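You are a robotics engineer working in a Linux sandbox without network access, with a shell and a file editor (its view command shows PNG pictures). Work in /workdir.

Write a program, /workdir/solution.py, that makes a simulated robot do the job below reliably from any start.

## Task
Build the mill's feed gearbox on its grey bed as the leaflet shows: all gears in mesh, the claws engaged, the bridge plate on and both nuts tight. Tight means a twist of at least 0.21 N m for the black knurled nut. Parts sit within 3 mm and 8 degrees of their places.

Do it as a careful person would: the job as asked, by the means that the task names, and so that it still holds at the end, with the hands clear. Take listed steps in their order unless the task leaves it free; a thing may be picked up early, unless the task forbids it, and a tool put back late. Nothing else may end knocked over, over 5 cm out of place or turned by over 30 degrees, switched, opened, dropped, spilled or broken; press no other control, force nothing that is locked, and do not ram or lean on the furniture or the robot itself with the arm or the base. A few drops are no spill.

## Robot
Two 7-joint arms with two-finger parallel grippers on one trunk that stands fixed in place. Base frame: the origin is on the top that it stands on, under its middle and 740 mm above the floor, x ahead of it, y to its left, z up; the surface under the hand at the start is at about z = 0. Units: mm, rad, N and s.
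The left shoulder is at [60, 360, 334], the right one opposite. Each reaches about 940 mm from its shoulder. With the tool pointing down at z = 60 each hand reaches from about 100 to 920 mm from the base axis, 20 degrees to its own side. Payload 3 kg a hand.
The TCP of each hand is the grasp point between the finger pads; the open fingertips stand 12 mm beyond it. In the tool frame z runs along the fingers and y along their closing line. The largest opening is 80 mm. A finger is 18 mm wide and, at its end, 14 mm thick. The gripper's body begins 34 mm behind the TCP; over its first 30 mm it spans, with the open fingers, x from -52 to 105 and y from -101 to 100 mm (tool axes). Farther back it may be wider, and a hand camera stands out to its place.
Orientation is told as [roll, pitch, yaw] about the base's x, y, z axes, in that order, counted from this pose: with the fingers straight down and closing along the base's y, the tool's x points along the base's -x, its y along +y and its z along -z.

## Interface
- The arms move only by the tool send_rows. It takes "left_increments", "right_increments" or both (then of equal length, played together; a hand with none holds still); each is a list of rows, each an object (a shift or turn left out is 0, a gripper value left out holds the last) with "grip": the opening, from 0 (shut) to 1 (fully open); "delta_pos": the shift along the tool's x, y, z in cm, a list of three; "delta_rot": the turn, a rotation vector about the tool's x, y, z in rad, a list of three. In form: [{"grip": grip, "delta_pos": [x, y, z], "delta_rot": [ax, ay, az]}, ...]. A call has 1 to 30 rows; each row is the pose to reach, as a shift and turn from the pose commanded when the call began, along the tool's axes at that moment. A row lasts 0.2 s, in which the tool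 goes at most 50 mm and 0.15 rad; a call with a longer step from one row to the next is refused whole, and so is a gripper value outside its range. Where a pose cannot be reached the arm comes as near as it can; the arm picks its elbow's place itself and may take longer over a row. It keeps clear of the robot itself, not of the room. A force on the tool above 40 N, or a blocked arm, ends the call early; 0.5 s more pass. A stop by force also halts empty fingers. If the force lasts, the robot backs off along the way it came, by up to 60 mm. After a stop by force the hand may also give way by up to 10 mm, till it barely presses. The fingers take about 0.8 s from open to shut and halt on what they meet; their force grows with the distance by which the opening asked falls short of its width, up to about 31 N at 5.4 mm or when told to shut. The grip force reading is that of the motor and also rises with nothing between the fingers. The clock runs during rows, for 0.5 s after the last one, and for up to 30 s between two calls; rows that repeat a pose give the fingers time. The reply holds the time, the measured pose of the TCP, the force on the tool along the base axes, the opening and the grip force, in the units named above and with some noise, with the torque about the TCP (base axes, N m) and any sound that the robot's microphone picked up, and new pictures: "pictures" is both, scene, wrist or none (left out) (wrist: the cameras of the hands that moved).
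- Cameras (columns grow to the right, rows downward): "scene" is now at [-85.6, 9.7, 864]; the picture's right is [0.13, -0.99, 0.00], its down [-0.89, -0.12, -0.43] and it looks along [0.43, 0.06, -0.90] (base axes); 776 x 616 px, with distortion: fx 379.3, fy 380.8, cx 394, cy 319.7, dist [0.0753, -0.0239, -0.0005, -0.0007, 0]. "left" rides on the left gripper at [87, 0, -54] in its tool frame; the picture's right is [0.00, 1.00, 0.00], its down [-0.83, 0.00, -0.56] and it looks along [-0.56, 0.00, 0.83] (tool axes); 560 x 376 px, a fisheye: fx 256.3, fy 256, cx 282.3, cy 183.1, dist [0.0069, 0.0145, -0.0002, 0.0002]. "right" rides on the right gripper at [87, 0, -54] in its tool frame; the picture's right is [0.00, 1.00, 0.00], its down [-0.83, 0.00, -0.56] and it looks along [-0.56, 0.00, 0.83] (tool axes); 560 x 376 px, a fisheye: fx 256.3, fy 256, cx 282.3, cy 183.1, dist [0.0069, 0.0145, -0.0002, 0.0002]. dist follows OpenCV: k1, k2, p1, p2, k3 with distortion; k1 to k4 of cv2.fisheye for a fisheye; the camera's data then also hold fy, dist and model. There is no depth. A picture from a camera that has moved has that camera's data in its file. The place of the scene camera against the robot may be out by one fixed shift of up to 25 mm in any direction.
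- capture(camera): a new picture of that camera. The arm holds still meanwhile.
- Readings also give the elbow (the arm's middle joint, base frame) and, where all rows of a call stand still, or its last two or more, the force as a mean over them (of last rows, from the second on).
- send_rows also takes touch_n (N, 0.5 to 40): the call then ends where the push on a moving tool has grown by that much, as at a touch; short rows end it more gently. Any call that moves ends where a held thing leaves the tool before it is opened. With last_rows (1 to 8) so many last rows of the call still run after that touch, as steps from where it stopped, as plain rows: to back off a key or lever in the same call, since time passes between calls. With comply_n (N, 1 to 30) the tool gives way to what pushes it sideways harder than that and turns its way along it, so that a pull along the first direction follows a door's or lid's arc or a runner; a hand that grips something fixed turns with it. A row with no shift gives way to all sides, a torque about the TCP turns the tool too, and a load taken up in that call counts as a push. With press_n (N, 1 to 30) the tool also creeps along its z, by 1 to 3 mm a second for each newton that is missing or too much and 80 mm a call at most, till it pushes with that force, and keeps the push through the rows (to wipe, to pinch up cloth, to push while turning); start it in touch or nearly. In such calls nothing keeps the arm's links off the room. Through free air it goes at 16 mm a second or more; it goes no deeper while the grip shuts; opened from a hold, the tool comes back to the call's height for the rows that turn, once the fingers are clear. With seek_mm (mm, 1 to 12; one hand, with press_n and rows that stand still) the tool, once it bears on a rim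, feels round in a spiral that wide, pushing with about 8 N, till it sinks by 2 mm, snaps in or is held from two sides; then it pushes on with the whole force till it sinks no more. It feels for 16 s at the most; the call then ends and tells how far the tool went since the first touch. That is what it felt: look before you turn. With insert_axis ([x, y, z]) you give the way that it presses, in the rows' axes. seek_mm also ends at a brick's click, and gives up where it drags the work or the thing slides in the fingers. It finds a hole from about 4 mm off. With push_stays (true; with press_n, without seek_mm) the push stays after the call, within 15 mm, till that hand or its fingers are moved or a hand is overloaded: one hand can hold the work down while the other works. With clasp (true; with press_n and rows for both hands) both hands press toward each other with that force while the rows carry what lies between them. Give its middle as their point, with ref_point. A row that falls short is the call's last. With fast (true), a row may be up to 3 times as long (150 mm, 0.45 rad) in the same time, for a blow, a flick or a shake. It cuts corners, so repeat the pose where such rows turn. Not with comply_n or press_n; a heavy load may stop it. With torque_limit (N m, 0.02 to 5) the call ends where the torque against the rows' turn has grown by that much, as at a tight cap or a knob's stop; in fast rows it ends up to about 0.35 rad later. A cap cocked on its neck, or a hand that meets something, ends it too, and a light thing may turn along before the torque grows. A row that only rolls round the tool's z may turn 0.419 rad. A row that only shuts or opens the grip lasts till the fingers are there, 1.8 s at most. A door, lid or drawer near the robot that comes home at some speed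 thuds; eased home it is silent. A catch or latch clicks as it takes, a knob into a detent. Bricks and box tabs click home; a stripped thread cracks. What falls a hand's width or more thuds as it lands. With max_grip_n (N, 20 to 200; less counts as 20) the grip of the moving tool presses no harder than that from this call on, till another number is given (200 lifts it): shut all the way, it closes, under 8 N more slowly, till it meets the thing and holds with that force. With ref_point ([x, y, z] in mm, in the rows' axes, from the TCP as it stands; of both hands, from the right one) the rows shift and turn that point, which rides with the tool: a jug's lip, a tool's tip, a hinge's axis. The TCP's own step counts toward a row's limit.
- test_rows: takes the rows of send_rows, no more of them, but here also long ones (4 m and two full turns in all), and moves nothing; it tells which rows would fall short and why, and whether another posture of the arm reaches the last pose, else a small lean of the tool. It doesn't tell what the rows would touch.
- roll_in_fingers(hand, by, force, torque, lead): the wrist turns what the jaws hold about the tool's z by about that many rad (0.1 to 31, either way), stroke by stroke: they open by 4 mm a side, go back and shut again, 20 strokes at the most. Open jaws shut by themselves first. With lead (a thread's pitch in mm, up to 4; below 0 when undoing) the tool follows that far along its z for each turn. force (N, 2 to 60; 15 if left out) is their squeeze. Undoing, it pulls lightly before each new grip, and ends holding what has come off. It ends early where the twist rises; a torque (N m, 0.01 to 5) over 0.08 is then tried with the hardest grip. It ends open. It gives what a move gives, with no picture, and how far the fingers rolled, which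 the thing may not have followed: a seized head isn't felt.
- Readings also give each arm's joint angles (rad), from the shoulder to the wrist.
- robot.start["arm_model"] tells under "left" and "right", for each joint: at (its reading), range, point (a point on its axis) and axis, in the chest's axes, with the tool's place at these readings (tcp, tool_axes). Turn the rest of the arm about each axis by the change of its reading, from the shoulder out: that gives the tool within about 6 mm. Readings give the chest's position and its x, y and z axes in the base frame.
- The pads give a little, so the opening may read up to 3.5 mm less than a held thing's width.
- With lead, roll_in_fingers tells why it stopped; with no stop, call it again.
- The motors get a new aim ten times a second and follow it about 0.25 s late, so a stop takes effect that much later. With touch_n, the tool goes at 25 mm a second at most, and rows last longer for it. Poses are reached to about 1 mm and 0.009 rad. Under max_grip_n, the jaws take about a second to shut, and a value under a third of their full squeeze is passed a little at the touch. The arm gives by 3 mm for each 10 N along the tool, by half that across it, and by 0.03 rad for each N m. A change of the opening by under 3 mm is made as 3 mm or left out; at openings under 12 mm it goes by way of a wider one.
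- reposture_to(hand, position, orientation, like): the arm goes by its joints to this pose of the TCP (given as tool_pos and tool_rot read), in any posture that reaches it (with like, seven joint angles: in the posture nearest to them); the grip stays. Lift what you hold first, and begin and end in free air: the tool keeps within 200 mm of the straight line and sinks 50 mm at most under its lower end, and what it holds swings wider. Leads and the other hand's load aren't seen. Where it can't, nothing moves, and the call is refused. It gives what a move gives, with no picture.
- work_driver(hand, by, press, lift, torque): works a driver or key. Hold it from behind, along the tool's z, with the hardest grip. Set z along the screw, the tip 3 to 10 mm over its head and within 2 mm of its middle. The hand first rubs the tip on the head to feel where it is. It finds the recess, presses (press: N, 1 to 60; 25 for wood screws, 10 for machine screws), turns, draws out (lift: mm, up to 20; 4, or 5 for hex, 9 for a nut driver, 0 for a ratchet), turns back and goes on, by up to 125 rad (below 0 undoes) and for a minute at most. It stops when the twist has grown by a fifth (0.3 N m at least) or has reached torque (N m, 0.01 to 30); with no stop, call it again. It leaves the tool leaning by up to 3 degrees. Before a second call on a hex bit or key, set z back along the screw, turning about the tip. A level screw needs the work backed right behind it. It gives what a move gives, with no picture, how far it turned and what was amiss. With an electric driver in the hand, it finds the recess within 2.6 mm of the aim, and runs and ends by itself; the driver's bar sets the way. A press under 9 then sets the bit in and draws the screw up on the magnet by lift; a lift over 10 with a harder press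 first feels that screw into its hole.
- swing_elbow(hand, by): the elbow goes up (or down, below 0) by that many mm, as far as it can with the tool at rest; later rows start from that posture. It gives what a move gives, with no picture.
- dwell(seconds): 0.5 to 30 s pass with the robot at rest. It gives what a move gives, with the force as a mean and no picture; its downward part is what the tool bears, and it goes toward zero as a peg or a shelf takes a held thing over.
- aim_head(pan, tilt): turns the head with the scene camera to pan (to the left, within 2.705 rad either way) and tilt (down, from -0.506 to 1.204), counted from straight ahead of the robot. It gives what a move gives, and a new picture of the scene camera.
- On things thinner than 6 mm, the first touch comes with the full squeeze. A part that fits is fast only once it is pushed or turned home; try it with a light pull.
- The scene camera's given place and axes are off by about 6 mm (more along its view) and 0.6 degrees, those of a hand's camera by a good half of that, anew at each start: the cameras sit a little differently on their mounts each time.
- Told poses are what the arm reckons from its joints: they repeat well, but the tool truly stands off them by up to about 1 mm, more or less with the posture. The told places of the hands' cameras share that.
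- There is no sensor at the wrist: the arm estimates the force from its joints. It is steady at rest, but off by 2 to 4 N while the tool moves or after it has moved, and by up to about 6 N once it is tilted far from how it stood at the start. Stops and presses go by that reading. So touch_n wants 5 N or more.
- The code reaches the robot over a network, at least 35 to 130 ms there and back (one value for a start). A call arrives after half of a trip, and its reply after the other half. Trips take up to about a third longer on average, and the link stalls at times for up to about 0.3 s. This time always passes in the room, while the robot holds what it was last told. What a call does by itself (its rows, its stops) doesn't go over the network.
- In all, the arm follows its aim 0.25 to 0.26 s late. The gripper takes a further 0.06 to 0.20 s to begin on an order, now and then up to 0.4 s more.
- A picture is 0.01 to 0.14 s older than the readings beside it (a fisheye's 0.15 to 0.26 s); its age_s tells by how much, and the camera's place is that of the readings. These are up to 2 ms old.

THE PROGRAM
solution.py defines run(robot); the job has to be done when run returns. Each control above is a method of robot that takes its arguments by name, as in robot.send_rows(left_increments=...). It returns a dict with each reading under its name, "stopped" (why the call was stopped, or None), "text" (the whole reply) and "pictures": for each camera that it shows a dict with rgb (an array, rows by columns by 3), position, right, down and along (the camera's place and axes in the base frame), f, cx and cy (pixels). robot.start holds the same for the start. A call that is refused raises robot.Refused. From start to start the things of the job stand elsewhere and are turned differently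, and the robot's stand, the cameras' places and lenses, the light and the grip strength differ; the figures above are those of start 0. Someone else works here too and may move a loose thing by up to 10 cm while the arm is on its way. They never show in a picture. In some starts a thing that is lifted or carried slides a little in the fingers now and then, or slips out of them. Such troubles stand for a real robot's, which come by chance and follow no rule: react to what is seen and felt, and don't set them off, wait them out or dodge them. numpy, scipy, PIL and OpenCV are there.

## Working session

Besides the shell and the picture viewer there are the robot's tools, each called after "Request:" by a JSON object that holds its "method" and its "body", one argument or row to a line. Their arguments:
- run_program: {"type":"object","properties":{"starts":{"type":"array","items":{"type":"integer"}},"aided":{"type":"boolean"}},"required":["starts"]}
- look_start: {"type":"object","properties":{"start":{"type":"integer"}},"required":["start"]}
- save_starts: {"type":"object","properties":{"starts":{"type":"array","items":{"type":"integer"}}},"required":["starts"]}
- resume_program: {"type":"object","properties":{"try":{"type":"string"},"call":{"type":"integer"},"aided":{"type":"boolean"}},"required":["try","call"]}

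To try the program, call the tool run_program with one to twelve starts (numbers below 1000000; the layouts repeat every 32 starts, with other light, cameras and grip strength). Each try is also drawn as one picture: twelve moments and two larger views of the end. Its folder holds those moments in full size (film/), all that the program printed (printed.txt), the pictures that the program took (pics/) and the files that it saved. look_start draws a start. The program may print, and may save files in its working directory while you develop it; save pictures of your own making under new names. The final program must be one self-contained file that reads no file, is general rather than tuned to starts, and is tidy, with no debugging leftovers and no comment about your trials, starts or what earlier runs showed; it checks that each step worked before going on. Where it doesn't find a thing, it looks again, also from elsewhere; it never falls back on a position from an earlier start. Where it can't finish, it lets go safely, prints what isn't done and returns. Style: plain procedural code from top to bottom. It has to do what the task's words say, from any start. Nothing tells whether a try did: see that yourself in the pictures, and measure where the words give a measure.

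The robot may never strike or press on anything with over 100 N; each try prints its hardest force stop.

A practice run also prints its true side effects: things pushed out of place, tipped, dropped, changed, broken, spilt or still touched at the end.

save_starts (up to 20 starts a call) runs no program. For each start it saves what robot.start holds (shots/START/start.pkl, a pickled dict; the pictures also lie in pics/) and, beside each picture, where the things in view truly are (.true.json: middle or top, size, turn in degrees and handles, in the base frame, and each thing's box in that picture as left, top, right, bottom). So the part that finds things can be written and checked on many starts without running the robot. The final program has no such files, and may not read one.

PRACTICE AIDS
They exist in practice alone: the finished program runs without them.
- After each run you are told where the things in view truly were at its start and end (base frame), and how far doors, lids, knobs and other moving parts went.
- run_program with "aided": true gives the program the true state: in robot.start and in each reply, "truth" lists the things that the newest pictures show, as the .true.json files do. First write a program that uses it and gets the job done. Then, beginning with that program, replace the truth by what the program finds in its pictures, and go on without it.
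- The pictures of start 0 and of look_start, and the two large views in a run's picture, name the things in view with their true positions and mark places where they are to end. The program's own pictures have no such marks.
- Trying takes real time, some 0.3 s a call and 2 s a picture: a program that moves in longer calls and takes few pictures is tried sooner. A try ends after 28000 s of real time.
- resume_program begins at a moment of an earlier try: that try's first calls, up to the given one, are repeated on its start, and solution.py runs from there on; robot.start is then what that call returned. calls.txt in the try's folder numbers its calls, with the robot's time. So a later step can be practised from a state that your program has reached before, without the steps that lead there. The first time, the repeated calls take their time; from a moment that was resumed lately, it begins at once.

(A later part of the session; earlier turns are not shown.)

Request:
{"method": "run_program", "body": {
  "starts": [124,135,141,160,161,162,163,164,165,166,168,170],
  "aided": true
}}

```text
start 124: the program ran to its end; ended at 961 s after 1046 calls; force stops 0; side effects: none; picture: runs/058_start124/film.png
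truly, at the start (base frame, mm): steel axle middle [140.0, 161.0, 44.0], turned -70.0 degrees; flanged bush middle [187.0, -128.0, 24.0], turned 115.0 degrees; steel axle middle [153.0, 123.0, 44.0], turned -70.0 degrees; flanged bush middle [326.0, 168.0, 24.0], turned 57.0 degrees; steel axle middle [167.0, 86.0, 44.0], turned -70.0 degrees; flanged bush middle [70.0, 250.0, 24.0], turned 163.0 degrees; black gear middle [237.0, -260.0, 21.0], turned 113.0 degrees; steel gear middle [91.0, -227.0, 12.0], turned 151.0 degrees; brass gear middle [316.0, -320.0, 12.0], turned -79.0 degrees; short spacer middle [474.0, -373.0, 12.0], turned -118.0 degrees; cream gear middle [419.0, -216.0, 9.0], turned 41.0 degrees; blue pillar middle [444.0, 136.0, 24.0], turned -126.0 degrees; blue pillar middle [460.0, 34.0, 24.0], turned 40.0 degrees; bridge plate middle [335.0, -81.0, 5.0], turned -91.0 degrees; black knurled nut middle [408.0, 49.0, 9.0], turned 176.0 degrees; black knurled nut middle [394.0, -349.0, 9.0], turned 28.0 degrees
truly, at the end (base frame, mm): steel axle middle [267.0, -95.0, 43.0], turned -115.0 degrees; flanged bush middle [267.0, -43.0, 44.0], turned 26.0 degrees; steel axle middle [267.0, -43.0, 43.0], turned -108.0 degrees; flanged bush middle [267.0, 10.0, 44.0], turned 58.0 degrees; steel axle middle [267.0, 10.0, 43.0], turned -101.0 degrees; flanged bush middle [70.0, 250.0, 24.0], turned 163.0 degrees; black gear middle [237.0, -260.0, 21.0], turned 113.0 degrees; steel gear middle [91.0, -227.0, 12.0], turned 151.0 degrees; brass gear middle [316.0, -320.0, 12.0], turned -79.0 degrees; short spacer middle [474.0, -373.0, 12.0], turned -118.0 degrees; cream gear middle [419.0, -216.0, 9.0], turned 41.0 degrees; blue pillar middle [444.0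, 136.0, 24.0], turned -126.0 degrees; blue pillar middle [460.0, 34.0, 24.0], turned 40.0 degrees; bridge plate middle [339.0, 258.0, 5.0], turned -180.0 degrees; black knurled nut middle [408.0, 49.0, 9.0], turned 176.0 degrees; black knurled nut middle [394.0, -349.0, 9.0], turned 28.0 degrees
Stopped: the bush could not be set in. Not done: bush, black gear, steel gear, spacer, brass gear, cream gear, pillar, pillar, plate, nut, nut.

start 135: the program ran to its end; ended at 1751 s after 1108 calls; force stops 0; side effects: none; picture: runs/058_start135/film.png
truly, at the start (base frame, mm): steel axle middle [55.0, 219.0, 44.0], turned -66.0 degrees; flanged bush middle [120.0, 68.0, 24.0], turned 8.0 degrees; steel axle middle [71.0, 182.0, 44.0], turned -66.0 degrees; flanged bush middle [281.0, 54.0, 24.0], turned -12.0 degrees; steel axle middle [88.0, 146.0, 44.0], turned -66.0 degrees; flanged bush middle [439.0, 152.0, 24.0], turned -69.0 degrees; black gear middle [445.0, -274.0, 21.0], turned 80.0 degrees; steel gear middle [236.0, -311.0, 12.0], turned -35.0 degrees; brass gear middle [119.0, -109.0, 12.0], turned -153.0 degrees; short spacer middle [432.0, -89.0, 12.0], turned 80.0 degrees; cream gear middle [396.0, -186.0, 9.0], turned -74.0 degrees; blue pillar middle [376.0, 243.0, 24.0], turned 96.0 degrees; blue pillar middle [253.0, 300.0, 24.0], turned 77.0 degrees; bridge plate middle [336.0, 31.0, 5.0], turned -92.0 degrees; black knurled nut middle [245.0, 250.0, 9.0], turned 119.0 degrees; black knurled nut middle [159.0, -210.0, 9.0], turned 159.0 degrees
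truly, at the end (base frame, mm): black gear middle [216.0, 60.0, 45.0], turned 122.0 degrees; steel gear middle [217.0, 7.0, 36.0], turned 128.0 degrees; brass gear middle [217.0, 7.0, 54.0], turned 148.0 degrees; cream gear middle [217.0, -45.0, 56.0], turned -29.0 degrees; blue pillar middle [217.0, 108.0, 44.0], turned 120.0 degrees; blue pillar middle [217.0, -108.0, 44.0], turned 31.0 degrees; bridge plate middle [217.0, 0.0, 72.0], turned -90.0 degrees; black knurled nut middle [217.0, 107.0, 86.0], turned 150.0 degrees; black knurled nut middle [217.0, -108.0, 86.0], turned -146.0 degrees; axle stand middle [72.0, 181.0, 10.0], turned -66.0 degrees; gearbox leaflet middle [587.0, 12.0, 133.0], turned -92.0 degrees; graduated dial middle [202.0, -450.0, 10.0], turned -90.0 degrees
The gearbox is built.

start 141: the program ran to its end; ended at 1706 s after 1096 calls; force stops 0; side effects: none; picture: runs/058_start141/film.png
truly, at the start (base frame, mm): steel axle middle [127.0, 25.0, 44.0], turned -89.0 degrees; flanged bush middle [124.0, 151.0, 24.0], turned 63.0 degrees; steel axle middle [128.0, -15.0, 44.0], turned -89.0 degrees; flanged bush middle [162.0, 101.0, 24.0], turned 50.0 degrees; steel axle middle [129.0, -55.0, 44.0], turned -89.0 degrees; flanged bush middle [178.0, 178.0, 24.0], turned 109.0 degrees; black gear middle [346.0, -308.0, 21.0], turned 125.0 degrees; steel gear middle [208.0, -398.0, 12.0], turned -99.0 degrees; brass gear middle [473.0, -487.0, 12.0], turned 62.0 degrees; short spacer middle [464.0, -124.0, 12.0], turned 50.0 degrees; cream gear middle [457.0, -354.0, 9.0], turned 153.0 degrees; blue pillar middle [238.0, -5.0, 24.0], turned 109.0 degrees; blue pillar middle [335.0, 31.0, 24.0], turned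 177.0 degrees; bridge plate middle [398.0, -59.0, 5.0], turned -89.0 degrees; black knurled nut middle [389.0, 192.0, 9.0], turned -47.0 degrees; black knurled nut middle [139.0, -133.0, 9.0], turned -87.0 degrees
truly, at the end (base frame, mm): flanged bush middle [267.0, -90.0, 44.0], turned 51.0 degrees; steel axle middle [267.0, -90.0, 43.0], turned -119.0 degrees; black gear middle [268.0, -90.0, 45.0], turned 83.0 degrees; steel gear middle [267.0, -142.0, 36.0], turned 66.0 degrees; brass gear middle [266.0, -142.0, 54.0], turned 79.0 degrees; short spacer middle [267.0, -195.0, 36.0], turned -16.0 degrees; cream gear middle [267.0, -195.0, 56.0], turned -178.0 degrees; blue pillar middle [267.0, -257.0, 44.0], turned 93.0 degrees; blue pillar middle [267.0, -42.0, 44.0], turned 75.0 degrees; bridge plate middle [267.0, -150.0, 72.0], turned -90.0 degrees; black knurled nut middle [267.0, -42.0, 86.0], turned -28.0 degrees; black knurled nut middle [267.0, -257.0, 86.0], turned -73.0 degrees; gearbox leaflet middle [630.0, -165.0, 133.0], turned -90.0 degrees; black collar middle [242.0, -690.0, 6.0], turned -90.0 degrees; axle stand middle [128.0, -13.0, 10.0], turned -89.0 degrees; graduated dial middle [252.0, -600.0, 10.0], turned -90.0 degrees
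The gearbox is built.

start 160: the program ran to its end; ended at 1553 s after 974 calls; force stops 0; side effects: none; picture: runs/058_start160/film.png
truly, at the start (base frame, mm): steel axle middle [319.0, 351.0, 44.0], turned -88.0 degrees; flanged bush middle [502.0, 222.0, 24.0], turned -8.0 degrees; steel axle middle [321.0, 311.0, 44.0], turned -88.0 degrees; flanged bush middle [173.0, 123.0, 24.0], turned -66.0 degrees; steel axle middle [322.0, 271.0, 44.0], turned -88.0 degrees; flanged bush middle [94.0, 195.0, 24.0], turned 75.0 degrees; black gear middle [432.0, -227.0, 21.0], turned -122.0 degrees; steel gear middle [469.0, 13.0, 12.0], turned -164.0 degrees; brass gear middle [215.0, -275.0, 12.0], turned 147.0 degrees; short spacer middle [241.0, -96.0, 12.0], turned 103.0 degrees; cream gear middle [357.0, -55.0, 9.0], turned 50.0 degrees; blue pillar middle [417.0, 114.0, 24.0], turned -20.0 degrees; blue pillar middle [375.0, 176.0, 24.0], turned -37.0 degrees; bridge plate middle [503.0, -209.0, 5.0], turned 91.0 degrees; black knurled nut middle [372.0, -221.0, 9.0], turned 86.0 degrees; black knurled nut middle [339.0, -324.0, 9.0], turned -27.0 degrees
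truly, at the end (base frame, mm): black gear middle [268.0, 111.0, 45.0], turned -42.0 degrees; steel gear middle [267.0, 58.0, 36.0], turned 166.0 degrees; brass gear middle [267.0, 57.0, 54.0], turned -177.0 degrees; cream gear middle [266.0, 5.0, 56.0], turned -24.0 degrees; blue pillar middle [267.0, 158.0, 44.0], turned -5.0 degrees; blue pillar middle [267.0, -58.0, 44.0], turned 8.0 degrees; bridge plate middle [267.0, 50.0, 72.0], turned -90.0 degrees; black knurled nut middle [267.0, 157.0, 86.0], turned 176.0 degrees; black knurled nut middle [267.0, -58.0, 86.0], turned 31.0 degrees; gearbox leaflet middle [631.0, 50.0, 133.0], turned -90.0 degrees; graduated dial middle [252.0, -400.0, 10.0], turned -90.0 degrees
The gearbox is built.

start 161: the program ran to its end; ended at 1524 s after 921 calls; force stops 0; side effects: none; picture: runs/058_start161/film.png
truly, at the start (base frame, mm): steel axle middle [168.0, 245.0, 44.0], turned -91.0 degrees; flanged bush middle [425.0, 330.0, 24.0], turned -86.0 degrees; steel axle middle [168.0, 205.0, 44.0], turned -91.0 degrees; flanged bush middle [184.0, -18.0, 24.0], turned 21.0 degrees; steel axle middle [167.0, 165.0, 44.0], turned -91.0 degrees; flanged bush middle [359.0, 268.0, 24.0], turned -124.0 degrees; black gear middle [455.0, 34.0, 21.0], turned -45.0 degrees; steel gear middle [404.0, -373.0, 12.0], turned 1.0 degrees; brass gear middle [110.0, -229.0, 12.0], turned -170.0 degrees; short spacer middle [220.0, -228.0, 12.0], turned -126.0 degrees; cream gear middle [473.0, -262.0, 9.0], turned -100.0 degrees; blue pillar middle [434.0, -51.0, 24.0], turned 43.0 degrees; blue pillar middle [253.0, 154.0, 24.0], turned 173.0 degrees; bridge plate middle [354.0, -166.0, 5.0],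 turned -85.0 degrees; black knurled nut middle [179.0, 65.0, 9.0], turned 70.0 degrees; black knurled nut middle [453.0, 154.0, 9.0], turned -61.0 degrees
truly, at the end (base frame, mm): flanged bush middle [267.0, -95.0, 44.0], turned 175.0 degrees; black gear middle [268.0, 10.0, 45.0], turned -100.0 degrees; steel gear middle [268.0, -43.0, 36.0], turned 109.0 degrees; brass gear middle [268.0, -43.0, 54.0], turned -128.0 degrees; short spacer middle [267.0, -96.0, 36.0], turned -126.0 degrees; cream gear middle [267.0, -95.0, 56.0], turned -40.0 degrees; blue pillar middle [267.0, 58.0, 44.0], turned 29.0 degrees; blue pillar middle [267.0, -158.0, 44.0], turned 128.0 degrees; bridge plate middle [267.0, -50.0, 72.0], turned -90.0 degrees; black knurled nut middle [267.0, -158.0, 86.0], turned 11.0 degrees; black knurled nut middle [267.0, 57.0, 86.0], turned -64.0 degrees; gearbox leaflet middle [631.0, -50.0, 133.0], turned -90.0 degrees; graduated dial middle [252.0, -500.0, 10.0], turned -90.0 degrees
The gearbox is built.

start 162: the program ran to its end; ended at 1521 s after 950 calls; force stops 0; side effects: none; picture: runs/058_start162/film.png
truly, at the start (base frame, mm): steel axle middle [354.0, 318.0, 44.0], turned -92.0 degrees; flanged bush middle [440.0, 203.0, 24.0], turned 65.0 degrees; steel axle middle [353.0, 278.0, 44.0], turned -92.0 degrees; flanged bush middle [499.0, 366.0, 24.0], turned -110.0 degrees; steel axle middle [351.0, 238.0, 44.0], turned -92.0 degrees; black gear middle [206.0, -276.0, 21.0], turned 156.0 degrees; steel gear middle [43.0, -199.0, 12.0], turned 62.0 degrees; brass gear middle [317.0, -244.0, 12.0], turned 35.0 degrees; short spacer middle [382.0, -329.0, 12.0], turned -17.0 degrees; cream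 gear middle [118.0, 24.0, 9.0], turned 95.0 degrees; blue pillar middle [519.0, 263.0, 24.0], turned 81.0 degrees; blue pillar middle [231.0, 358.0, 24.0], turned 17.0 degrees; bridge plate middle [419.0, -54.0, 5.0], turned -73.0 degrees; black knurled nut middle [330.0, 8.0, 9.0], turned 102.0 degrees; black knurled nut middle [406.0, -250.0, 9.0], turned 153.0 degrees; gearbox leaflet middle [620.0, -55.0, 133.0], turned -92.0 degrees
truly, at the end (base frame, mm): steel axle middle [267.0, -45.0, 43.0], turned -92.0 degrees; flanged bush middle [267.0, 60.0, 44.0], turned 20.0 degrees; steel axle middle [267.0, 7.0, 43.0], turned -101.0 degrees; steel axle middle [267.0, 60.0, 43.0], turned -105.0 degrees; black gear middle [267.0, 60.0, 45.0], turned 31.0 degrees; steel gear middle [267.0, 7.0, 36.0], turned -111.0 degrees; brass gear middle [267.0, 7.0, 54.0], turned 25.0 degrees; cream gear middle [267.0, -44.0, 56.0], turned 20.0 degrees; blue pillar middle [267.0, 107.0, 44.0], turned 111.0 degrees; blue pillar middle [267.0, -107.0, 44.0], turned -73.0 degrees; bridge plate middle [267.0, 0.0, 72.0], turned -90.0 degrees; black knurled nut middle [267.0, -108.0, 86.0], turned 145.0 degrees; black knurled nut middle [267.0, 108.0, 86.0], turned -104.0 degrees; bridge clamp middle [237.0, 765.0, 10.0], turned -85.0 degrees; locating pin stand middle [257.0, 920.0, 10.0], turned -90.0 degrees; gearbox leaflet middle [620.0, -55.0, 133.0], turned -92.0 degrees
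The gearbox is built.

start 163: the program ran to its end; ended at 3029 s after 2310 calls; force stops 1, the hardest at 40 N; side effects: none; picture: runs/058_start163/film.png
truly, at the start (base frame, mm): steel axle middle [277.0, 227.0, 44.0], turned -53.0 degrees; flanged bush middle [445.0, 179.0, 24.0], turned -19.0 degrees; steel axle middle [301.0, 195.0, 44.0], turned -53.0 degrees; flanged bush middle [526.0, 245.0, 24.0], turned 19.0 degrees; steel axle middle [325.0, 163.0, 44.0], turned -53.0 degrees; flanged bush middle [339.0, 352.0, 24.0], turned 47.0 degrees; black gear middle [349.0, -218.0, 21.0], turned 168.0 degrees; steel gear middle [166.0, 33.0, 12.0], turned 47.0 degrees; brass gear middle [393.0, -290.0, 12.0], turned 123.0 degrees; short spacer middle [338.0, -20.0, 12.0], turned -56.0 degrees; cream gear middle [121.0, -145.0, 9.0], turned -121.0 degrees; blue pillar middle [133.0, 203.0, 24.0], turned 66.0 degrees; blue pillar middle [445.0, -192.0, 24.0], turned 85.0 degrees; bridge plate middle [397.0, -25.0, 5.0], turned -85.0 degrees; black knurled nut middle [338.0, -139.0, 9.0], turned 84.0 degrees; black knurled nut middle [344.0, -432.0, 9.0], turned 108.0 degrees
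truly, at the end (base frame, mm): flanged bush middle [81.0, -19.0, 10.0], turned -41.0 degrees; flanged bush middle [267.0, -95.0, 44.0], turned 1.0 degrees; black gear middle [267.0, 11.0, 45.0], turned 180.0 degrees; steel gear middle [266.0, -42.0, 32.0], turned 97.0 degrees; brass gear middle [266.0, -42.0, 50.0], turned -154.0 degrees; short spacer middle [267.0, -95.0, 36.0], turned -149.0 degrees; cream gear middle [267.0, -96.0, 56.0], turned -76.0 degrees; blue pillar middle [267.0, -157.0, 44.0], turned -123.0 degrees; blue pillar middle [267.0, 58.0, 44.0], turned 130.0 degrees; bridge plate middle [267.0, -50.0, 72.0], turned -90.0 degrees; black knurled nut middle [267.0, 58.0, 86.0], turned -72.0 degrees; black knurled nut middle [267.0, -157.0, 86.0], turned 87.0 degrees; gearbox leaflet middle [625.0, -103.0, 133.0], turned -95.0 degrees; graduated dial middle [252.0, -500.0, 10.0], turned -90.0 degrees; axle stand middle [300.0, 195.0, 10.0], turned -53.0 degrees
The gearbox is built.

start 164: the program ran to its end; ended at 1528 s after 966 calls; force stops 1, the hardest at 40 N; side effects: none; picture: runs/058_start164/film.png
truly, at the start (base frame, mm): steel axle middle [183.0, 246.0, 44.0], turned -79.0 degrees; flanged bush middle [420.0, 184.0, 24.0], turned 118.0 degrees; steel axle middle [191.0, 207.0, 44.0], turned -79.0 degrees; flanged bush middle [258.0, 154.0, 24.0], turned -72.0 degrees; steel axle middle [198.0, 168.0, 44.0], turned -79.0 degrees; flanged bush middle [431.0, -178.0, 24.0], turned 34.0 degrees; black gear middle [231.0, -307.0, 21.0], turned 16.0 degrees; steel gear middle [324.0, -283.0, 12.0], turned 37.0 degrees; brass gear middle [456.0, -259.0, 12.0], turned -166.0 degrees; short spacer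 middle [412.0, -434.0, 12.0], turned 166.0 degrees; cream gear middle [78.0, -182.0, 9.0], turned 93.0 degrees; blue pillar middle [433.0, 124.0, 24.0], turned -81.0 degrees; blue pillar middle [492.0, 161.0, 24.0], turned 50.0 degrees; bridge plate middle [340.0, -57.0, 5.0], turned -92.0 degrees; black knurled nut middle [346.0, 176.0, 9.0], turned 113.0 degrees; black knurled nut middle [138.0, -52.0, 9.0], turned -129.0 degrees
truly, at the end (base frame, mm): steel axle middle [267.0, -42.0, 43.0], turned -101.0 degrees; steel axle middle [267.0, 10.0, 43.0], turned -109.0 degrees; flanged bush middle [267.0, 10.0, 44.0], turned 80.0 degrees; black gear middle [267.0, 10.0, 45.0], turned -63.0 degrees; steel gear middle [267.0, -42.0, 36.0], turned -1.0 degrees; brass gear middle [267.0, -42.0, 54.0], turned -116.0 degrees; cream gear middle [267.0, -96.0, 56.0], turned 108.0 degrees; blue pillar middle [267.0, 57.0, 44.0], turned -66.0 degrees; blue pillar middle [267.0, -158.0, 44.0], turned 5.0 degrees; bridge plate middle [267.0, -50.0, 72.0], turned -90.0 degrees; black knurled nut middle [267.0, 58.0, 86.0], turned 112.0 degrees; black knurled nut middle [267.0, -157.0, 86.0], turned -160.0 degrees; gearbox leaflet middle [640.0, -80.0, 133.0], turned -92.0 degrees; graduated dial middle [252.0, -500.0, 10.0], turned -90.0 degrees
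The gearbox is built.

start 165: the program ran to its end; ended at 1785 s after 1270 calls; force stops 4, the hardest at 40 N; side effects: none; picture: runs/058_start165/film.png
truly, at the start (base frame, mm): steel axle middle [291.0, 241.0, 44.0], turned -113.0 degrees; flanged bush middle [504.0, 44.0, 24.0], turned -7.0 degrees; steel axle middle [275.0, 204.0, 44.0], turned -113.0 degrees; flanged bush middle [406.0, 245.0, 24.0], turned 73.0 degrees; steel axle middle [260.0, 167.0, 44.0], turned -113.0 degrees; flanged bush middle [368.0, 381.0, 24.0], turned 87.0 degrees; black gear middle [417.0, -129.0, 21.0], turned -88.0 degrees; steel gear middle [168.0, -223.0, 12.0], turned -153.0 degrees; brass gear middle [196.0, -340.0, 12.0], turned -21.0 degrees; short spacer middle [517.0, -331.0, 12.0], turned -153.0 degrees; cream gear middle [316.0, -363.0, 9.0], turned -74.0 degrees; blue pillar middle [89.0, -22.0, 24.0], turned -93.0 degrees; blue pillar middle [143.0, 197.0, 24.0], turned -84.0 degrees; bridge plate middle [341.0, -51.0, 5.0], turned -89.0 degrees; black knurled nut middle [301.0, -248.0, 9.0], turned -93.0 degrees; black knurled nut middle [184.0, 9.0, 9.0], turned -93.0 degrees
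truly, at the end (base frame, mm): steel axle middle [267.0, -95.0, 43.0], turned -146.0 degrees; flanged bush middle [267.0, -42.0, 44.0], turned -51.0 degrees; steel axle middle [267.0, -42.0, 43.0], turned -98.0 degrees; flanged bush middle [267.0, 10.0, 44.0], turned 72.0 degrees; steel axle middle [267.0, 10.0, 43.0], turned -99.0 degrees; flanged bush middle [464.0, -149.0, 24.0], turned -22.0 degrees; black gear middle [266.0, 10.0, 45.0], turned -76.0 degrees; steel gear middle [267.0, -43.0, 36.0], turned -108.0 degrees; brass gear middle [267.0, -42.0, 54.0], turned 129.0 degrees; cream gear middle [264.0, -96.0, 52.0], turned -63.0 degrees; blue pillar middle [89.0, -22.0, 24.0], turned -93.0 degrees; blue pillar middle [143.0, 197.0, 24.0], turned -84.0 degrees; bridge plate middle [461.0, 158.0, 5.0], turned -120.0 degrees; black knurled nut middle [301.0, -248.0, 9.0], turned -93.0 degrees; black knurled nut middle [184.0, 9.0, 9.0], turned -93.0 degrees; axle stand middle [274.0, 202.0, 10.0], turned -113.0 degrees
Stopped: no way to take the cream gear. Not done: cream gear, pillar, pillar, plate, nut, nut.

start 166: the program ran to its end; ended at 1660 s after 1111 calls; force stops 0; side effects: none; picture: runs/058_start166/film.png
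truly, at the start (base frame, mm): flanged bush middle [381.0, 418.0, 24.0], turned -73.0 degrees; flanged bush middle [475.0, 252.0, 24.0], turned -152.0 degrees; flanged bush middle [381.0, 293.0, 24.0], turned -146.0 degrees; steel gear middle [327.0, -137.0, 12.0], turned 35.0 degrees; cream gear middle [447.0, -79.0, 9.0], turned 63.0 degrees; blue pillar middle [321.0, 311.0, 24.0], turned 147.0 degrees; bridge plate middle [383.0, 108.0, 5.0], turned -88.0 degrees; black knurled nut middle [457.0, 105.0, 9.0], turned -160.0 degrees; gearbox leaflet middle [631.0, 47.0, 133.0], turned -89.0 degrees; brass thumb nut middle [437.0, 735.0, 9.0], turned 90.0 degrees; axle stand middle [218.0, 287.0, 10.0], turned -84.0 degrees; brass thumb nut middle [367.0, 735.0, 9.0], turned 90.0 degrees
truly, at the end (base frame, mm): flanged bush middle [267.0, 110.0, 44.0], turned 169.0 degrees; flanged bush middle [267.0, 6.0, 44.0], turned 109.0 degrees; black gear middle [267.0, 110.0, 45.0], turned -42.0 degrees; steel gear middle [266.0, 58.0, 36.0], turned 52.0 degrees; brass gear middle [267.0, 58.0, 54.0], turned 53.0 degrees; short spacer middle [267.0, 6.0, 36.0], turned -74.0 degrees; cream gear middle [267.0, 6.0, 56.0], turned 139.0 degrees; blue pillar middle [267.0, -57.0, 44.0], turned 117.0 degrees; blue pillar middle [267.0, 158.0, 44.0], turned -55.0 degrees; bridge plate middle [267.0, 50.0, 72.0], turned -90.0 degrees; black knurled nut middle [267.0, 158.0, 86.0], turned -13.0 degrees; black knurled nut middle [267.0, -57.0, 86.0], turned 92.0 degrees; gearbox leaflet middle [631.0, 47.0, 133.0], turned -89.0 degrees; graduated dial middle [252.0, -400.0, 10.0], turned -90.0 degrees; axle stand middle [218.0, 286.0, 10.0], turned -84.0 degrees
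The gearbox is built.

start 168: the program ran to its end; ended at 1790 s after 1439 calls; force stops 3, the hardest at 40 N; side effects: none; picture: runs/058_start168/film.png
truly, at the start (base frame, mm): steel axle middle [245.0, 212.0, 44.0], turned -74.0 degrees; flanged bush middle [407.0, 309.0, 24.0], turned 87.0 degrees; steel axle middle [256.0, 173.0, 44.0], turned -74.0 degrees; flanged bush middle [344.0, -40.0, 24.0], turned 12.0 degrees; steel axle middle [267.0, 135.0, 44.0], turned -74.0 degrees; flanged bush middle [348.0, 40.0, 24.0], turned -84.0 degrees; black gear middle [205.0, -295.0, 21.0], turned 140.0 degrees; steel gear middle [468.0, -334.0, 12.0], turned -59.0 degrees; brass gear middle [310.0, -294.0, 12.0], turned 65.0 degrees; short spacer middle [207.0, 12.0, 12.0], turned 64.0 degrees; cream gear middle [443.0, -211.0, 9.0], turned -51.0 degrees; blue pillar middle [111.0, 93.0, 24.0], turned -34.0 degrees; blue pillar middle [426.0, 195.0, 24.0], turned 22.0 degrees; bridge plate middle [429.0, -13.0, 5.0], turned -101.0 degrees; black knurled nut middle [95.0, 9.0, 9.0], turned 117.0 degrees; black knurled nut middle [142.0, -92.0, 9.0], turned 92.0 degrees
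truly, at the end (base frame, mm): steel axle middle [267.0, -95.0, 43.0], turned -138.0 degrees; flanged bush middle [267.0, 10.0, 44.0], turned 34.0 degrees; steel axle middle [268.0, -44.0, 43.0], turned -79.0 degrees; flanged bush middle [413.0, -404.0, 24.0], turned 80.0 degrees; steel axle middle [267.0, 10.0, 43.0], turned -73.0 degrees; flanged bush middle [267.0, -95.0, 44.0], turned -39.0 degrees; black gear middle [267.0, 11.0, 45.0], turned 21.0 degrees; steel gear middle [270.0, -45.0, 32.0], turned -1.0 degrees; brass gear middle [310.0, -294.0, 12.0], turned 65.0 degrees; short spacer middle [207.0, 12.0, 12.0], turned 64.0 degrees; cream gear middle [443.0, -211.0, 9.0], turned -51.0 degrees; blue pillar middle [111.0, 93.0, 24.0], turned -34.0 degrees; blue pillar middle [426.0, 195.0, 24.0], turned 22.0 degrees; bridge plate middle [429.0, -13.0, 5.0], turned -101.0 degrees; black knurled nut middle [95.0, 9.0, 9.0], turned 117.0 degrees; black knurled nut middle [142.0, -92.0, 9.0], turned 92.0 degrees
Stopped: the steel gear could not be set in. Not done: steel gear, spacer, brass gear, cream gear, pillar, pillar, plate, nut, nut.

start 170: the program ran to its end; ended at 3285 s after 2105 calls; force stops 1, the hardest at 40 N; side effects: none; picture: runs/058_start170/film.png
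truly, at the start (base frame, mm): steel axle middle [267.0, 214.0, 44.0], turned -113.0 degrees; flanged bush middle [336.0, -23.0, 24.0], turned -61.0 degrees; steel axle middle [251.0, 178.0, 44.0], turned -113.0 degrees; flanged bush middle [168.0, 132.0, 24.0], turned 55.0 degrees; steel axle middle [235.0, 141.0, 44.0], turned -113.0 degrees; flanged bush middle [391.0, 185.0, 24.0], turned -151.0 degrees; black gear middle [115.0, -57.0, 21.0], turned -157.0 degrees; steel gear middle [295.0, -242.0, 12.0], turned -107.0 degrees; brass gear middle [478.0, -137.0, 12.0], turned 172.0 degrees; short spacer middle [407.0, -340.0, 12.0], turned -166.0 degrees; cream gear middle [442.0, -253.0, 9.0], turned -39.0 degrees; blue pillar middle [95.0, 53.0, 24.0], turned 177.0 degrees; blue pillar middle [442.0, 184.0, 24.0], turned 101.0 degrees; bridge plate middle [402.0, -21.0, 5.0], turned -87.0 degrees; black knurled nut middle [419.0, 271.0, 9.0], turned 97.0 degrees; black knurled nut middle [481.0, -27.0, 9.0], turned -78.0 degrees
truly, at the end (base frame, mm): flanged bush middle [338.0, 1.0, 24.0], turned 175.0 degrees; black gear middle [268.0, 11.0, 45.0], turned -32.0 degrees; steel gear middle [268.0, -42.0, 32.0], turned 86.0 degrees; brass gear middle [267.0, -41.0, 55.0], turned -85.0 degrees; cream gear middle [268.0, -94.0, 56.0], turned 6.0 degrees; blue pillar middle [267.0, -158.0, 44.0], turned -123.0 degrees; blue pillar middle [267.0, 58.0, 44.0], turned 72.0 degrees; bridge plate middle [267.0, -50.0, 72.0], turned -90.0 degrees; black knurled nut middle [267.0, 57.0, 86.0], turned 71.0 degrees; black knurled nut middle [267.0, -158.0, 86.0], turned -157.0 degrees; gearbox leaflet middle [627.0, -32.0, 133.0], turned -88.0 degrees; axle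 stand middle [251.0, 177.0, 10.0], turned -113.0 degrees; graduated dial middle [252.0, -500.0, 10.0], turned -90.0 degrees
The gearbox is built.
```

```bash
cd /workdir; for s in 163 165 168 170; do echo == $s; awk '/SAVE step3/,/SAVE step6/' runs/058_start$s/log.txt | grep -vE "way not clear|no posture|try lean" | cut -c1-190 | head -70; done
```

```text
== 163
SAVE step3 t 283.2
('bush', 52.5, 20.0) left (0.0, 0.0, 0.0, 30.0, 0, 0.0, 0.0) [444.   177.67   0.  ] lean 0.00 cost 2.6 True t 283.2
   fit bush [444.9  179.77   0.  ] moved [0.9 2.1 0. ] 0.00 score 0.96 truth 0.8
   grip left width 15.1 [ 0.3  -0.07 -0.1 ]
   down [ 0.08 -0.15 20.1 ] stopped in row 9 ( [3.2, 0.5, 1.4]
   felt [ 0.33  0.07 20.  ] stopped in row 3 ( [2.2, -0.5, 1.3]
   FELT bush tilt 0.0 0.0 likely 0.1
SAVE step4 t 346.8
('bush', 0.0, 20.0) left (0.0, 0.0, 0.0, 30.0, 0, 0.0, 0.0) [524.   245.67   0.  ] lean 0.00 cost 2.7 True t 346.8
   fit bush [525.3  246.17   0.  ] moved [1.3 0.5 0. ] 0.00 score 0.96 truth 1.4
   grip left width 15.1 [-0.1  -0.07  0.6 ]
   down [ 0.37 -0.15 19.7 ]  [1.1, -0.2, 3.7]
   felt [ 0.27  0.41 17.7 ] stopped in row 4 ( [3.0, 1.0, 2.6]
   FELT bush tilt 0.0 -2.3 likely -0.3
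SAVE step5 t 395.9
('bush', -52.5, 20.0) right (0.0, 0.0, 0.0, 30.0, 0, 0.0, 0.0) [340.   351.67   0.  ] lean 0.00 cost 5.1 True t 395.9
   fit bush [339.5  350.97   0.  ] moved [-0.5 -0.7  0. ] 0.00 score 0.95 truth 1.1
   grip right width 15.1 [0.2  0.23 0.  ]
   down [ 0.37 -0.22 20.1 ] stopped in row 9 ( [-1.0, 0.3, -0.6]
   felt [-0.13  0.24 20.2 ] stopped in row 3 ( [-0.4, 0.3, 1.0]
   FELT bush tilt 0.0 0.2 likely 0.1
SAVE step6 t 461.3
== 165
SAVE step3 t 323.9
('bush', 52.5, 20.0) left (0.0, 0.0, 0.0, 30.0, 0, 0.0, 0.0) [406.   245.25   0.  ] lean 0.00 cost 2.8 True t 323.9
   fit bush [406.6  245.25   0.  ] moved [0.6 0.  0. ] 0.00 score 0.97 truth 0.6
   grip left width 15.5 [-0.1  -0.45  0.2 ]
   down [-0.34 -0.08 19.9 ] stopped in row 9 ( [-0.1, 0.6, 0.8]
   felt [-0.06  0.15 20.8 ] stopped in row 5 ( [-0.4, 0.0, 0.0]
   FELT bush tilt 0.0 0.8 likely -0.1
SAVE step4 t 392.9
('bush', 0.0, 20.0) left (0.0, 0.0, 0.0, 30.0, 0, 0.0, 0.0) [502.    45.25   0.  ] lean 0.00 cost 3.5 True t 392.9
   fit bush [503.9   44.25   0.  ] moved [ 1.9 -1.   0. ] 0.00 score 0.95 truth 0.3
   grip left width 15.4 [-0.1  -0.15 -0.3 ]
   down [ 0.03  0.04 20.1 ]  [0.8, 1.1, 4.1]
   felt [-0.17  0.28 20.6 ] stopped in row 4 ( [0.7, 0.8, 0.8]
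   FELT bush tilt 0.0 0.6 likely 0.1
SAVE step5 t 443.9
('bush', -52.5, 20.0) left (0.0, 0.0, 0.0, 30.0, 0, 0.0, 0.0) [368.   381.25   0.  ] lean 0.00 cost 5.1 True t 443.9
   fit bush [367.5  381.15   0.  ] moved [-0.5 -0.1  0. ] 0.00 score 0.96 truth 0.5
   grip left width 15.2 [0.1  0.15 0.  ]
   down [ 0.09  0.03 23.3 ] stopped in row 4 ( [0.3, 0.1, 0.1]
   felt [ 0.05  0.07 17.2 ] stopped in row 3 ( [1.2, 0.0, 2.0]
   FELT bush tilt 0.0 -2.8 likely 3.3
SAVE step6 t 498.5
== 168
SAVE step3 t 277.4
('bush', 52.5, 20.0) left (0.0, 0.0, 0.0, 30.0, 0, 0.0, 0.0) [406.   307.32   0.  ] lean 0.00 cost 2.8 True t 277.4
   fit bush [406.7  309.52   0.  ] moved [0.7 2.2 0. ] 0.00 score 0.96 truth 0.6
   grip left width 15.4 [0.8  0.08 0.  ]
   down [ 0.25  0.09 20.  ] stopped in row 9 ( [-1.9, 0.4, 0.9]
   felt [-0.22  0.6  20.5 ] stopped in row 5 ( [-0.8, 0.0, -0.3]
   FELT bush tilt 0.0 0.5 likely 0.0
SAVE step4 t 345.5
('bush', 0.0, 20.0) right (0.0, 0.0, 0.0, 30.0, 0, 0.0, 0.0) [344.   -40.68   0.  ] lean 0.00 cost 2.9 True t 345.5
   fit bush [343.5  -40.08   0.  ] moved [-0.5  0.6  0. ] 0.00 score 0.96 truth 0.5
   grip right width 15.2 [-0.1   0.38  0.2 ]
   down [ 0.5   0.64 20.  ] stopped in row 9 ( [1.3, -1.5, 1.1]
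   felt [ 0.43  0.32 17.  ] stopped in row 3 ( [1.0, -0.8, 0.1]
   FELT bush tilt 0.0 -3.0 likely -0.0
SAVE step5 t 404.6
('bush', -52.5, 20.0) left (0.0, 0.0, 0.0, 30.0, 0, 0.0, 0.0) [348.    39.32   0.  ] lean 0.00 cost 3.1 True t 404.6
   fit bush [348.3   39.32   0.  ] moved [0.3 0.  0. ] 0.00 score 0.98 truth 0.7
   grip left width 15.4 [-0.5   0.18 -0.3 ]
   down [ 0.38 -0.04 20.2 ] stopped in row 9 ( [-0.2, 0.5, 3.1]
   felt [-0.29  0.23 20.3 ] stopped in row 4 ( [-1.1, 1.7, 2.3]
   FELT bush tilt 0.0 0.3 likely 0.2
SAVE step6 t 469.8
== 170
SAVE step3 t 280.5
('bush', 52.5, 20.0) left (0.0, 0.0, 0.0, 30.0, 0, 0.0, 0.0) [390.   183.66   0.  ] lean 0.00 cost 2.8 True t 280.5
   fit bush [390.7  185.76   0.  ] moved [0.7 2.1 0. ] 0.00 score 0.96 truth 0.8
   grip left width 15.7 [ 0.2   0.54 -0.1 ]
   down [ 0.36  0.28 19.8 ]  [-0.5, 0.0, 4.3]
   felt [-0.43  0.12 20.4 ] stopped in row 4 ( [-0.2, -2.0, 1.3]
   FELT bush tilt 0.0 0.4 likely -0.2
SAVE step4 t 344.2
('bush', 0.0, 20.0) right (0.0, 0.0, 0.0, 30.0, 0, 0.0, 0.0) [168.   131.66   0.  ] lean 0.00 cost 2.9 True t 344.2
   fit bush [168.4  131.56   0.  ] moved [ 0.4 -0.1  0. ] 0.00 score 0.96 truth 0.6
   grip right width 15.4 [0.1  0.24 0.1 ]
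   down [ 0.16  0.47 19.8 ] stopped in row 9 ( [0.3, -0.4, 2.3]
   felt [ 0.27  0.04 16.5 ] stopped in row 7 ( [-1.1, -1.7, 2.0]
   FELT bush tilt 0.0 -3.5 likely -0.2
SAVE step5 t 405.3
('bush', -52.5, 20.0) right (0.0, 0.0, 0.0, 30.0, 0, 0.0, 0.0) [336.   -22.34   0.  ] lean 0.00 cost 3.9 True t 405.3
   gone bush [336.   -22.34   0.  ] 0.11 -> 0.29 [356.   -24.34   0.  ] err 0.3
   fit bush [336.2  -22.84   0.  ] moved [ 0.2 -0.5  0. ] 0.00 score 0.72 truth 0.3
   TOUCHED 0.0 [ 0.9   0.04 17.7 ] True
   TOUCHED 0.9 [-0.6  -0.06 18.  ] True
   TOUCHED -0.9 [ 0.    0.44 18.1 ] True
   TOUCHED 1.8 [ 0.9  -1.16 17.9 ] True
   TOUCHED -1.8 [-0.1   1.04 17.9 ] True
   PICK FAILED [-1.1   0.74 22.  ] None 29.9
('bush', -52.5, 20.0) left (0.0, 0.0, 0.0, 30.0, 0, 0.0, 0.0) [336.2  -22.84   0.  ] lean 0.00 cost 19.0 True t 435.8
   gone bush [336.2  -22.84   0.  ] 0.14 -> 0.28 [356.2  -22.84   0.  ] err 0.3
   fit bush [336.3  -22.94   0.  ] moved [ 0.1 -0.1  0. ] 0.00 score 0.76 truth 0.3
   TOUCHED 0.0 [ 0.4  -0.66 17.5 ] True
   TOUCHED 0.9 [-0.3  -0.96 17.5 ] True
   TOUCHED -0.9 [ 0.5   1.54 17.6 ] True
   TOUCHED 1.8 [-0.4  -1.86 17.6 ] True
   TOUCHED -1.8 [ 0.1   1.74 17.4 ] True
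   PICK FAILED [-0.1   2.34 21.5 ] None 29.6
('bush', -52.5, 20.0) right (0.2, 0.0, 0.0, 30.0, -9, 0.0, 0.0) [336.3  -22.94   0.  ] lean 0.00 cost 34.4 True t 482.4
   fit bush [334.5  -22.74   0.  ] moved [-1.8  0.2  0. ] 0.00 score 0.61 truth 1.5
   TOUCHED 0.0 [ 0.7  -0.26 17.15] True
   TOUCHED 0.9 [ 0.1   1.34 17.05] True
   TOUCHED -0.9 [-0.6  -1.06 17.25] True
   TOUCHED 1.8 [ 0.5   2.34 17.25] True
   TOUCHED -1.8 [ 0.   -1.66 17.35] True
   PICK FAILED [ 0.   -2.06 21.15] None 29.9
('bush', -52.5, 20.0) left (0.2, 0.0, 0.0, 30.0, -9, 0.0, 0.0) [334.5  -22.74   0.  ] lean 0.00 cost 50.0 True t 525.1
   gone bush [334.5  -22.74   0.  ] 0.22 -> 0.39 [360.5  -24.74   0.  ] err 1.5
   fit bush [334.6  -22.44   0.  ] moved [0.1 0.3 0. ] 0.00 score 0.64 truth 1.5
   TOUCHED 0.0 [ 0.5   0.04 16.65] True
   TOUCHED 0.9 [-0.2   0.94 16.95] True
   TOUCHED -0.9 [ 0.7  -0.96 16.85] True
   TOUCHED 1.8 [ 0.1   2.14 16.95] True
   TOUCHED -1.8 [ 0.   -1.86 17.15] True
   PICK FAILED [-1.   -2.06 21.15] None 29.6
('bush', -52.5, 20.0) right (0.35, 0.0, 0.0, 30.0, -15, 0.0, 0.0) [334.6  -22.44   0.  ] lean 0.00 cost 65.8 True t 567.4
   fit bush [334.4  -22.54   0.  ] moved [-0.2 -0.1  0. ] 0.00 score 0.57 truth 1.7
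   TOUCHED 0.0 [ 0.1   0.64 16.24] True
   TOUCHED 0.9 [ 0.6   0.24 16.14] True
   TOUCHED -0.9 [-0.3  -0.46 16.44] True
   TOUCHED 1.8 [-0.6   1.74 16.44] True
   TOUCHED -1.8 [ 0.8  -1.56 16.04] True
   PICK FAILED [-0.4  -1.56 20.14] None 29.9
('bush', -52.5, 20.0) right (-0.35, 0.0, 0.0, 30.0, 15, 0.0, 0.0) [334.4  -22.54   0.  ] lean 0.00 cost 80.9 True t 611.3
   gone bush [334.4  -22.54   0.  ] 0.14 -> 0.28 [362.4  -24.54   0.  ] err 1.7
   fit bush [336.6  -23.14   0.  ] moved [ 2.2 -0.6  0. ] 0.00 score 0.75 truth 0.6
   TOUCHED 0.0 [ 0.6   0.24 15.34] True
   TOUCHED 0.9 [-0.4  -1.26 15.64] True
   TOUCHED -0.9 [ 0.2   1.44 15.44] True
   TOUCHED 1.8 [ 0.8  -1.26 15.34] True
   TOUCHED -1.8 [-0.5   1.04 16.14] True
   PICK FAILED [-0.8   1.04 19.14] None 29.9
('bush', -52.5, 20.0) left (0.35, 0.0, 0.0, 30.0, -15, 0.0, 0.0) [336.6  -23.14   0.  ] lean 0.00 cost 96.1 True t 648.0
   fit bush [334.6  -22.54   0.  ] moved [-2.   0.6  0. ] 0.00 score 0.60 truth 1.5
   CANDIDATE bush [336.6  -23.14   0.  ] 0.81 [334.9  -22.04  23.5 ] lean 0.00 yaw 0.00 truly [([336.0, -23.0, 24.0], 0), ([336.0, -23.0, 71.0], 0)]
```

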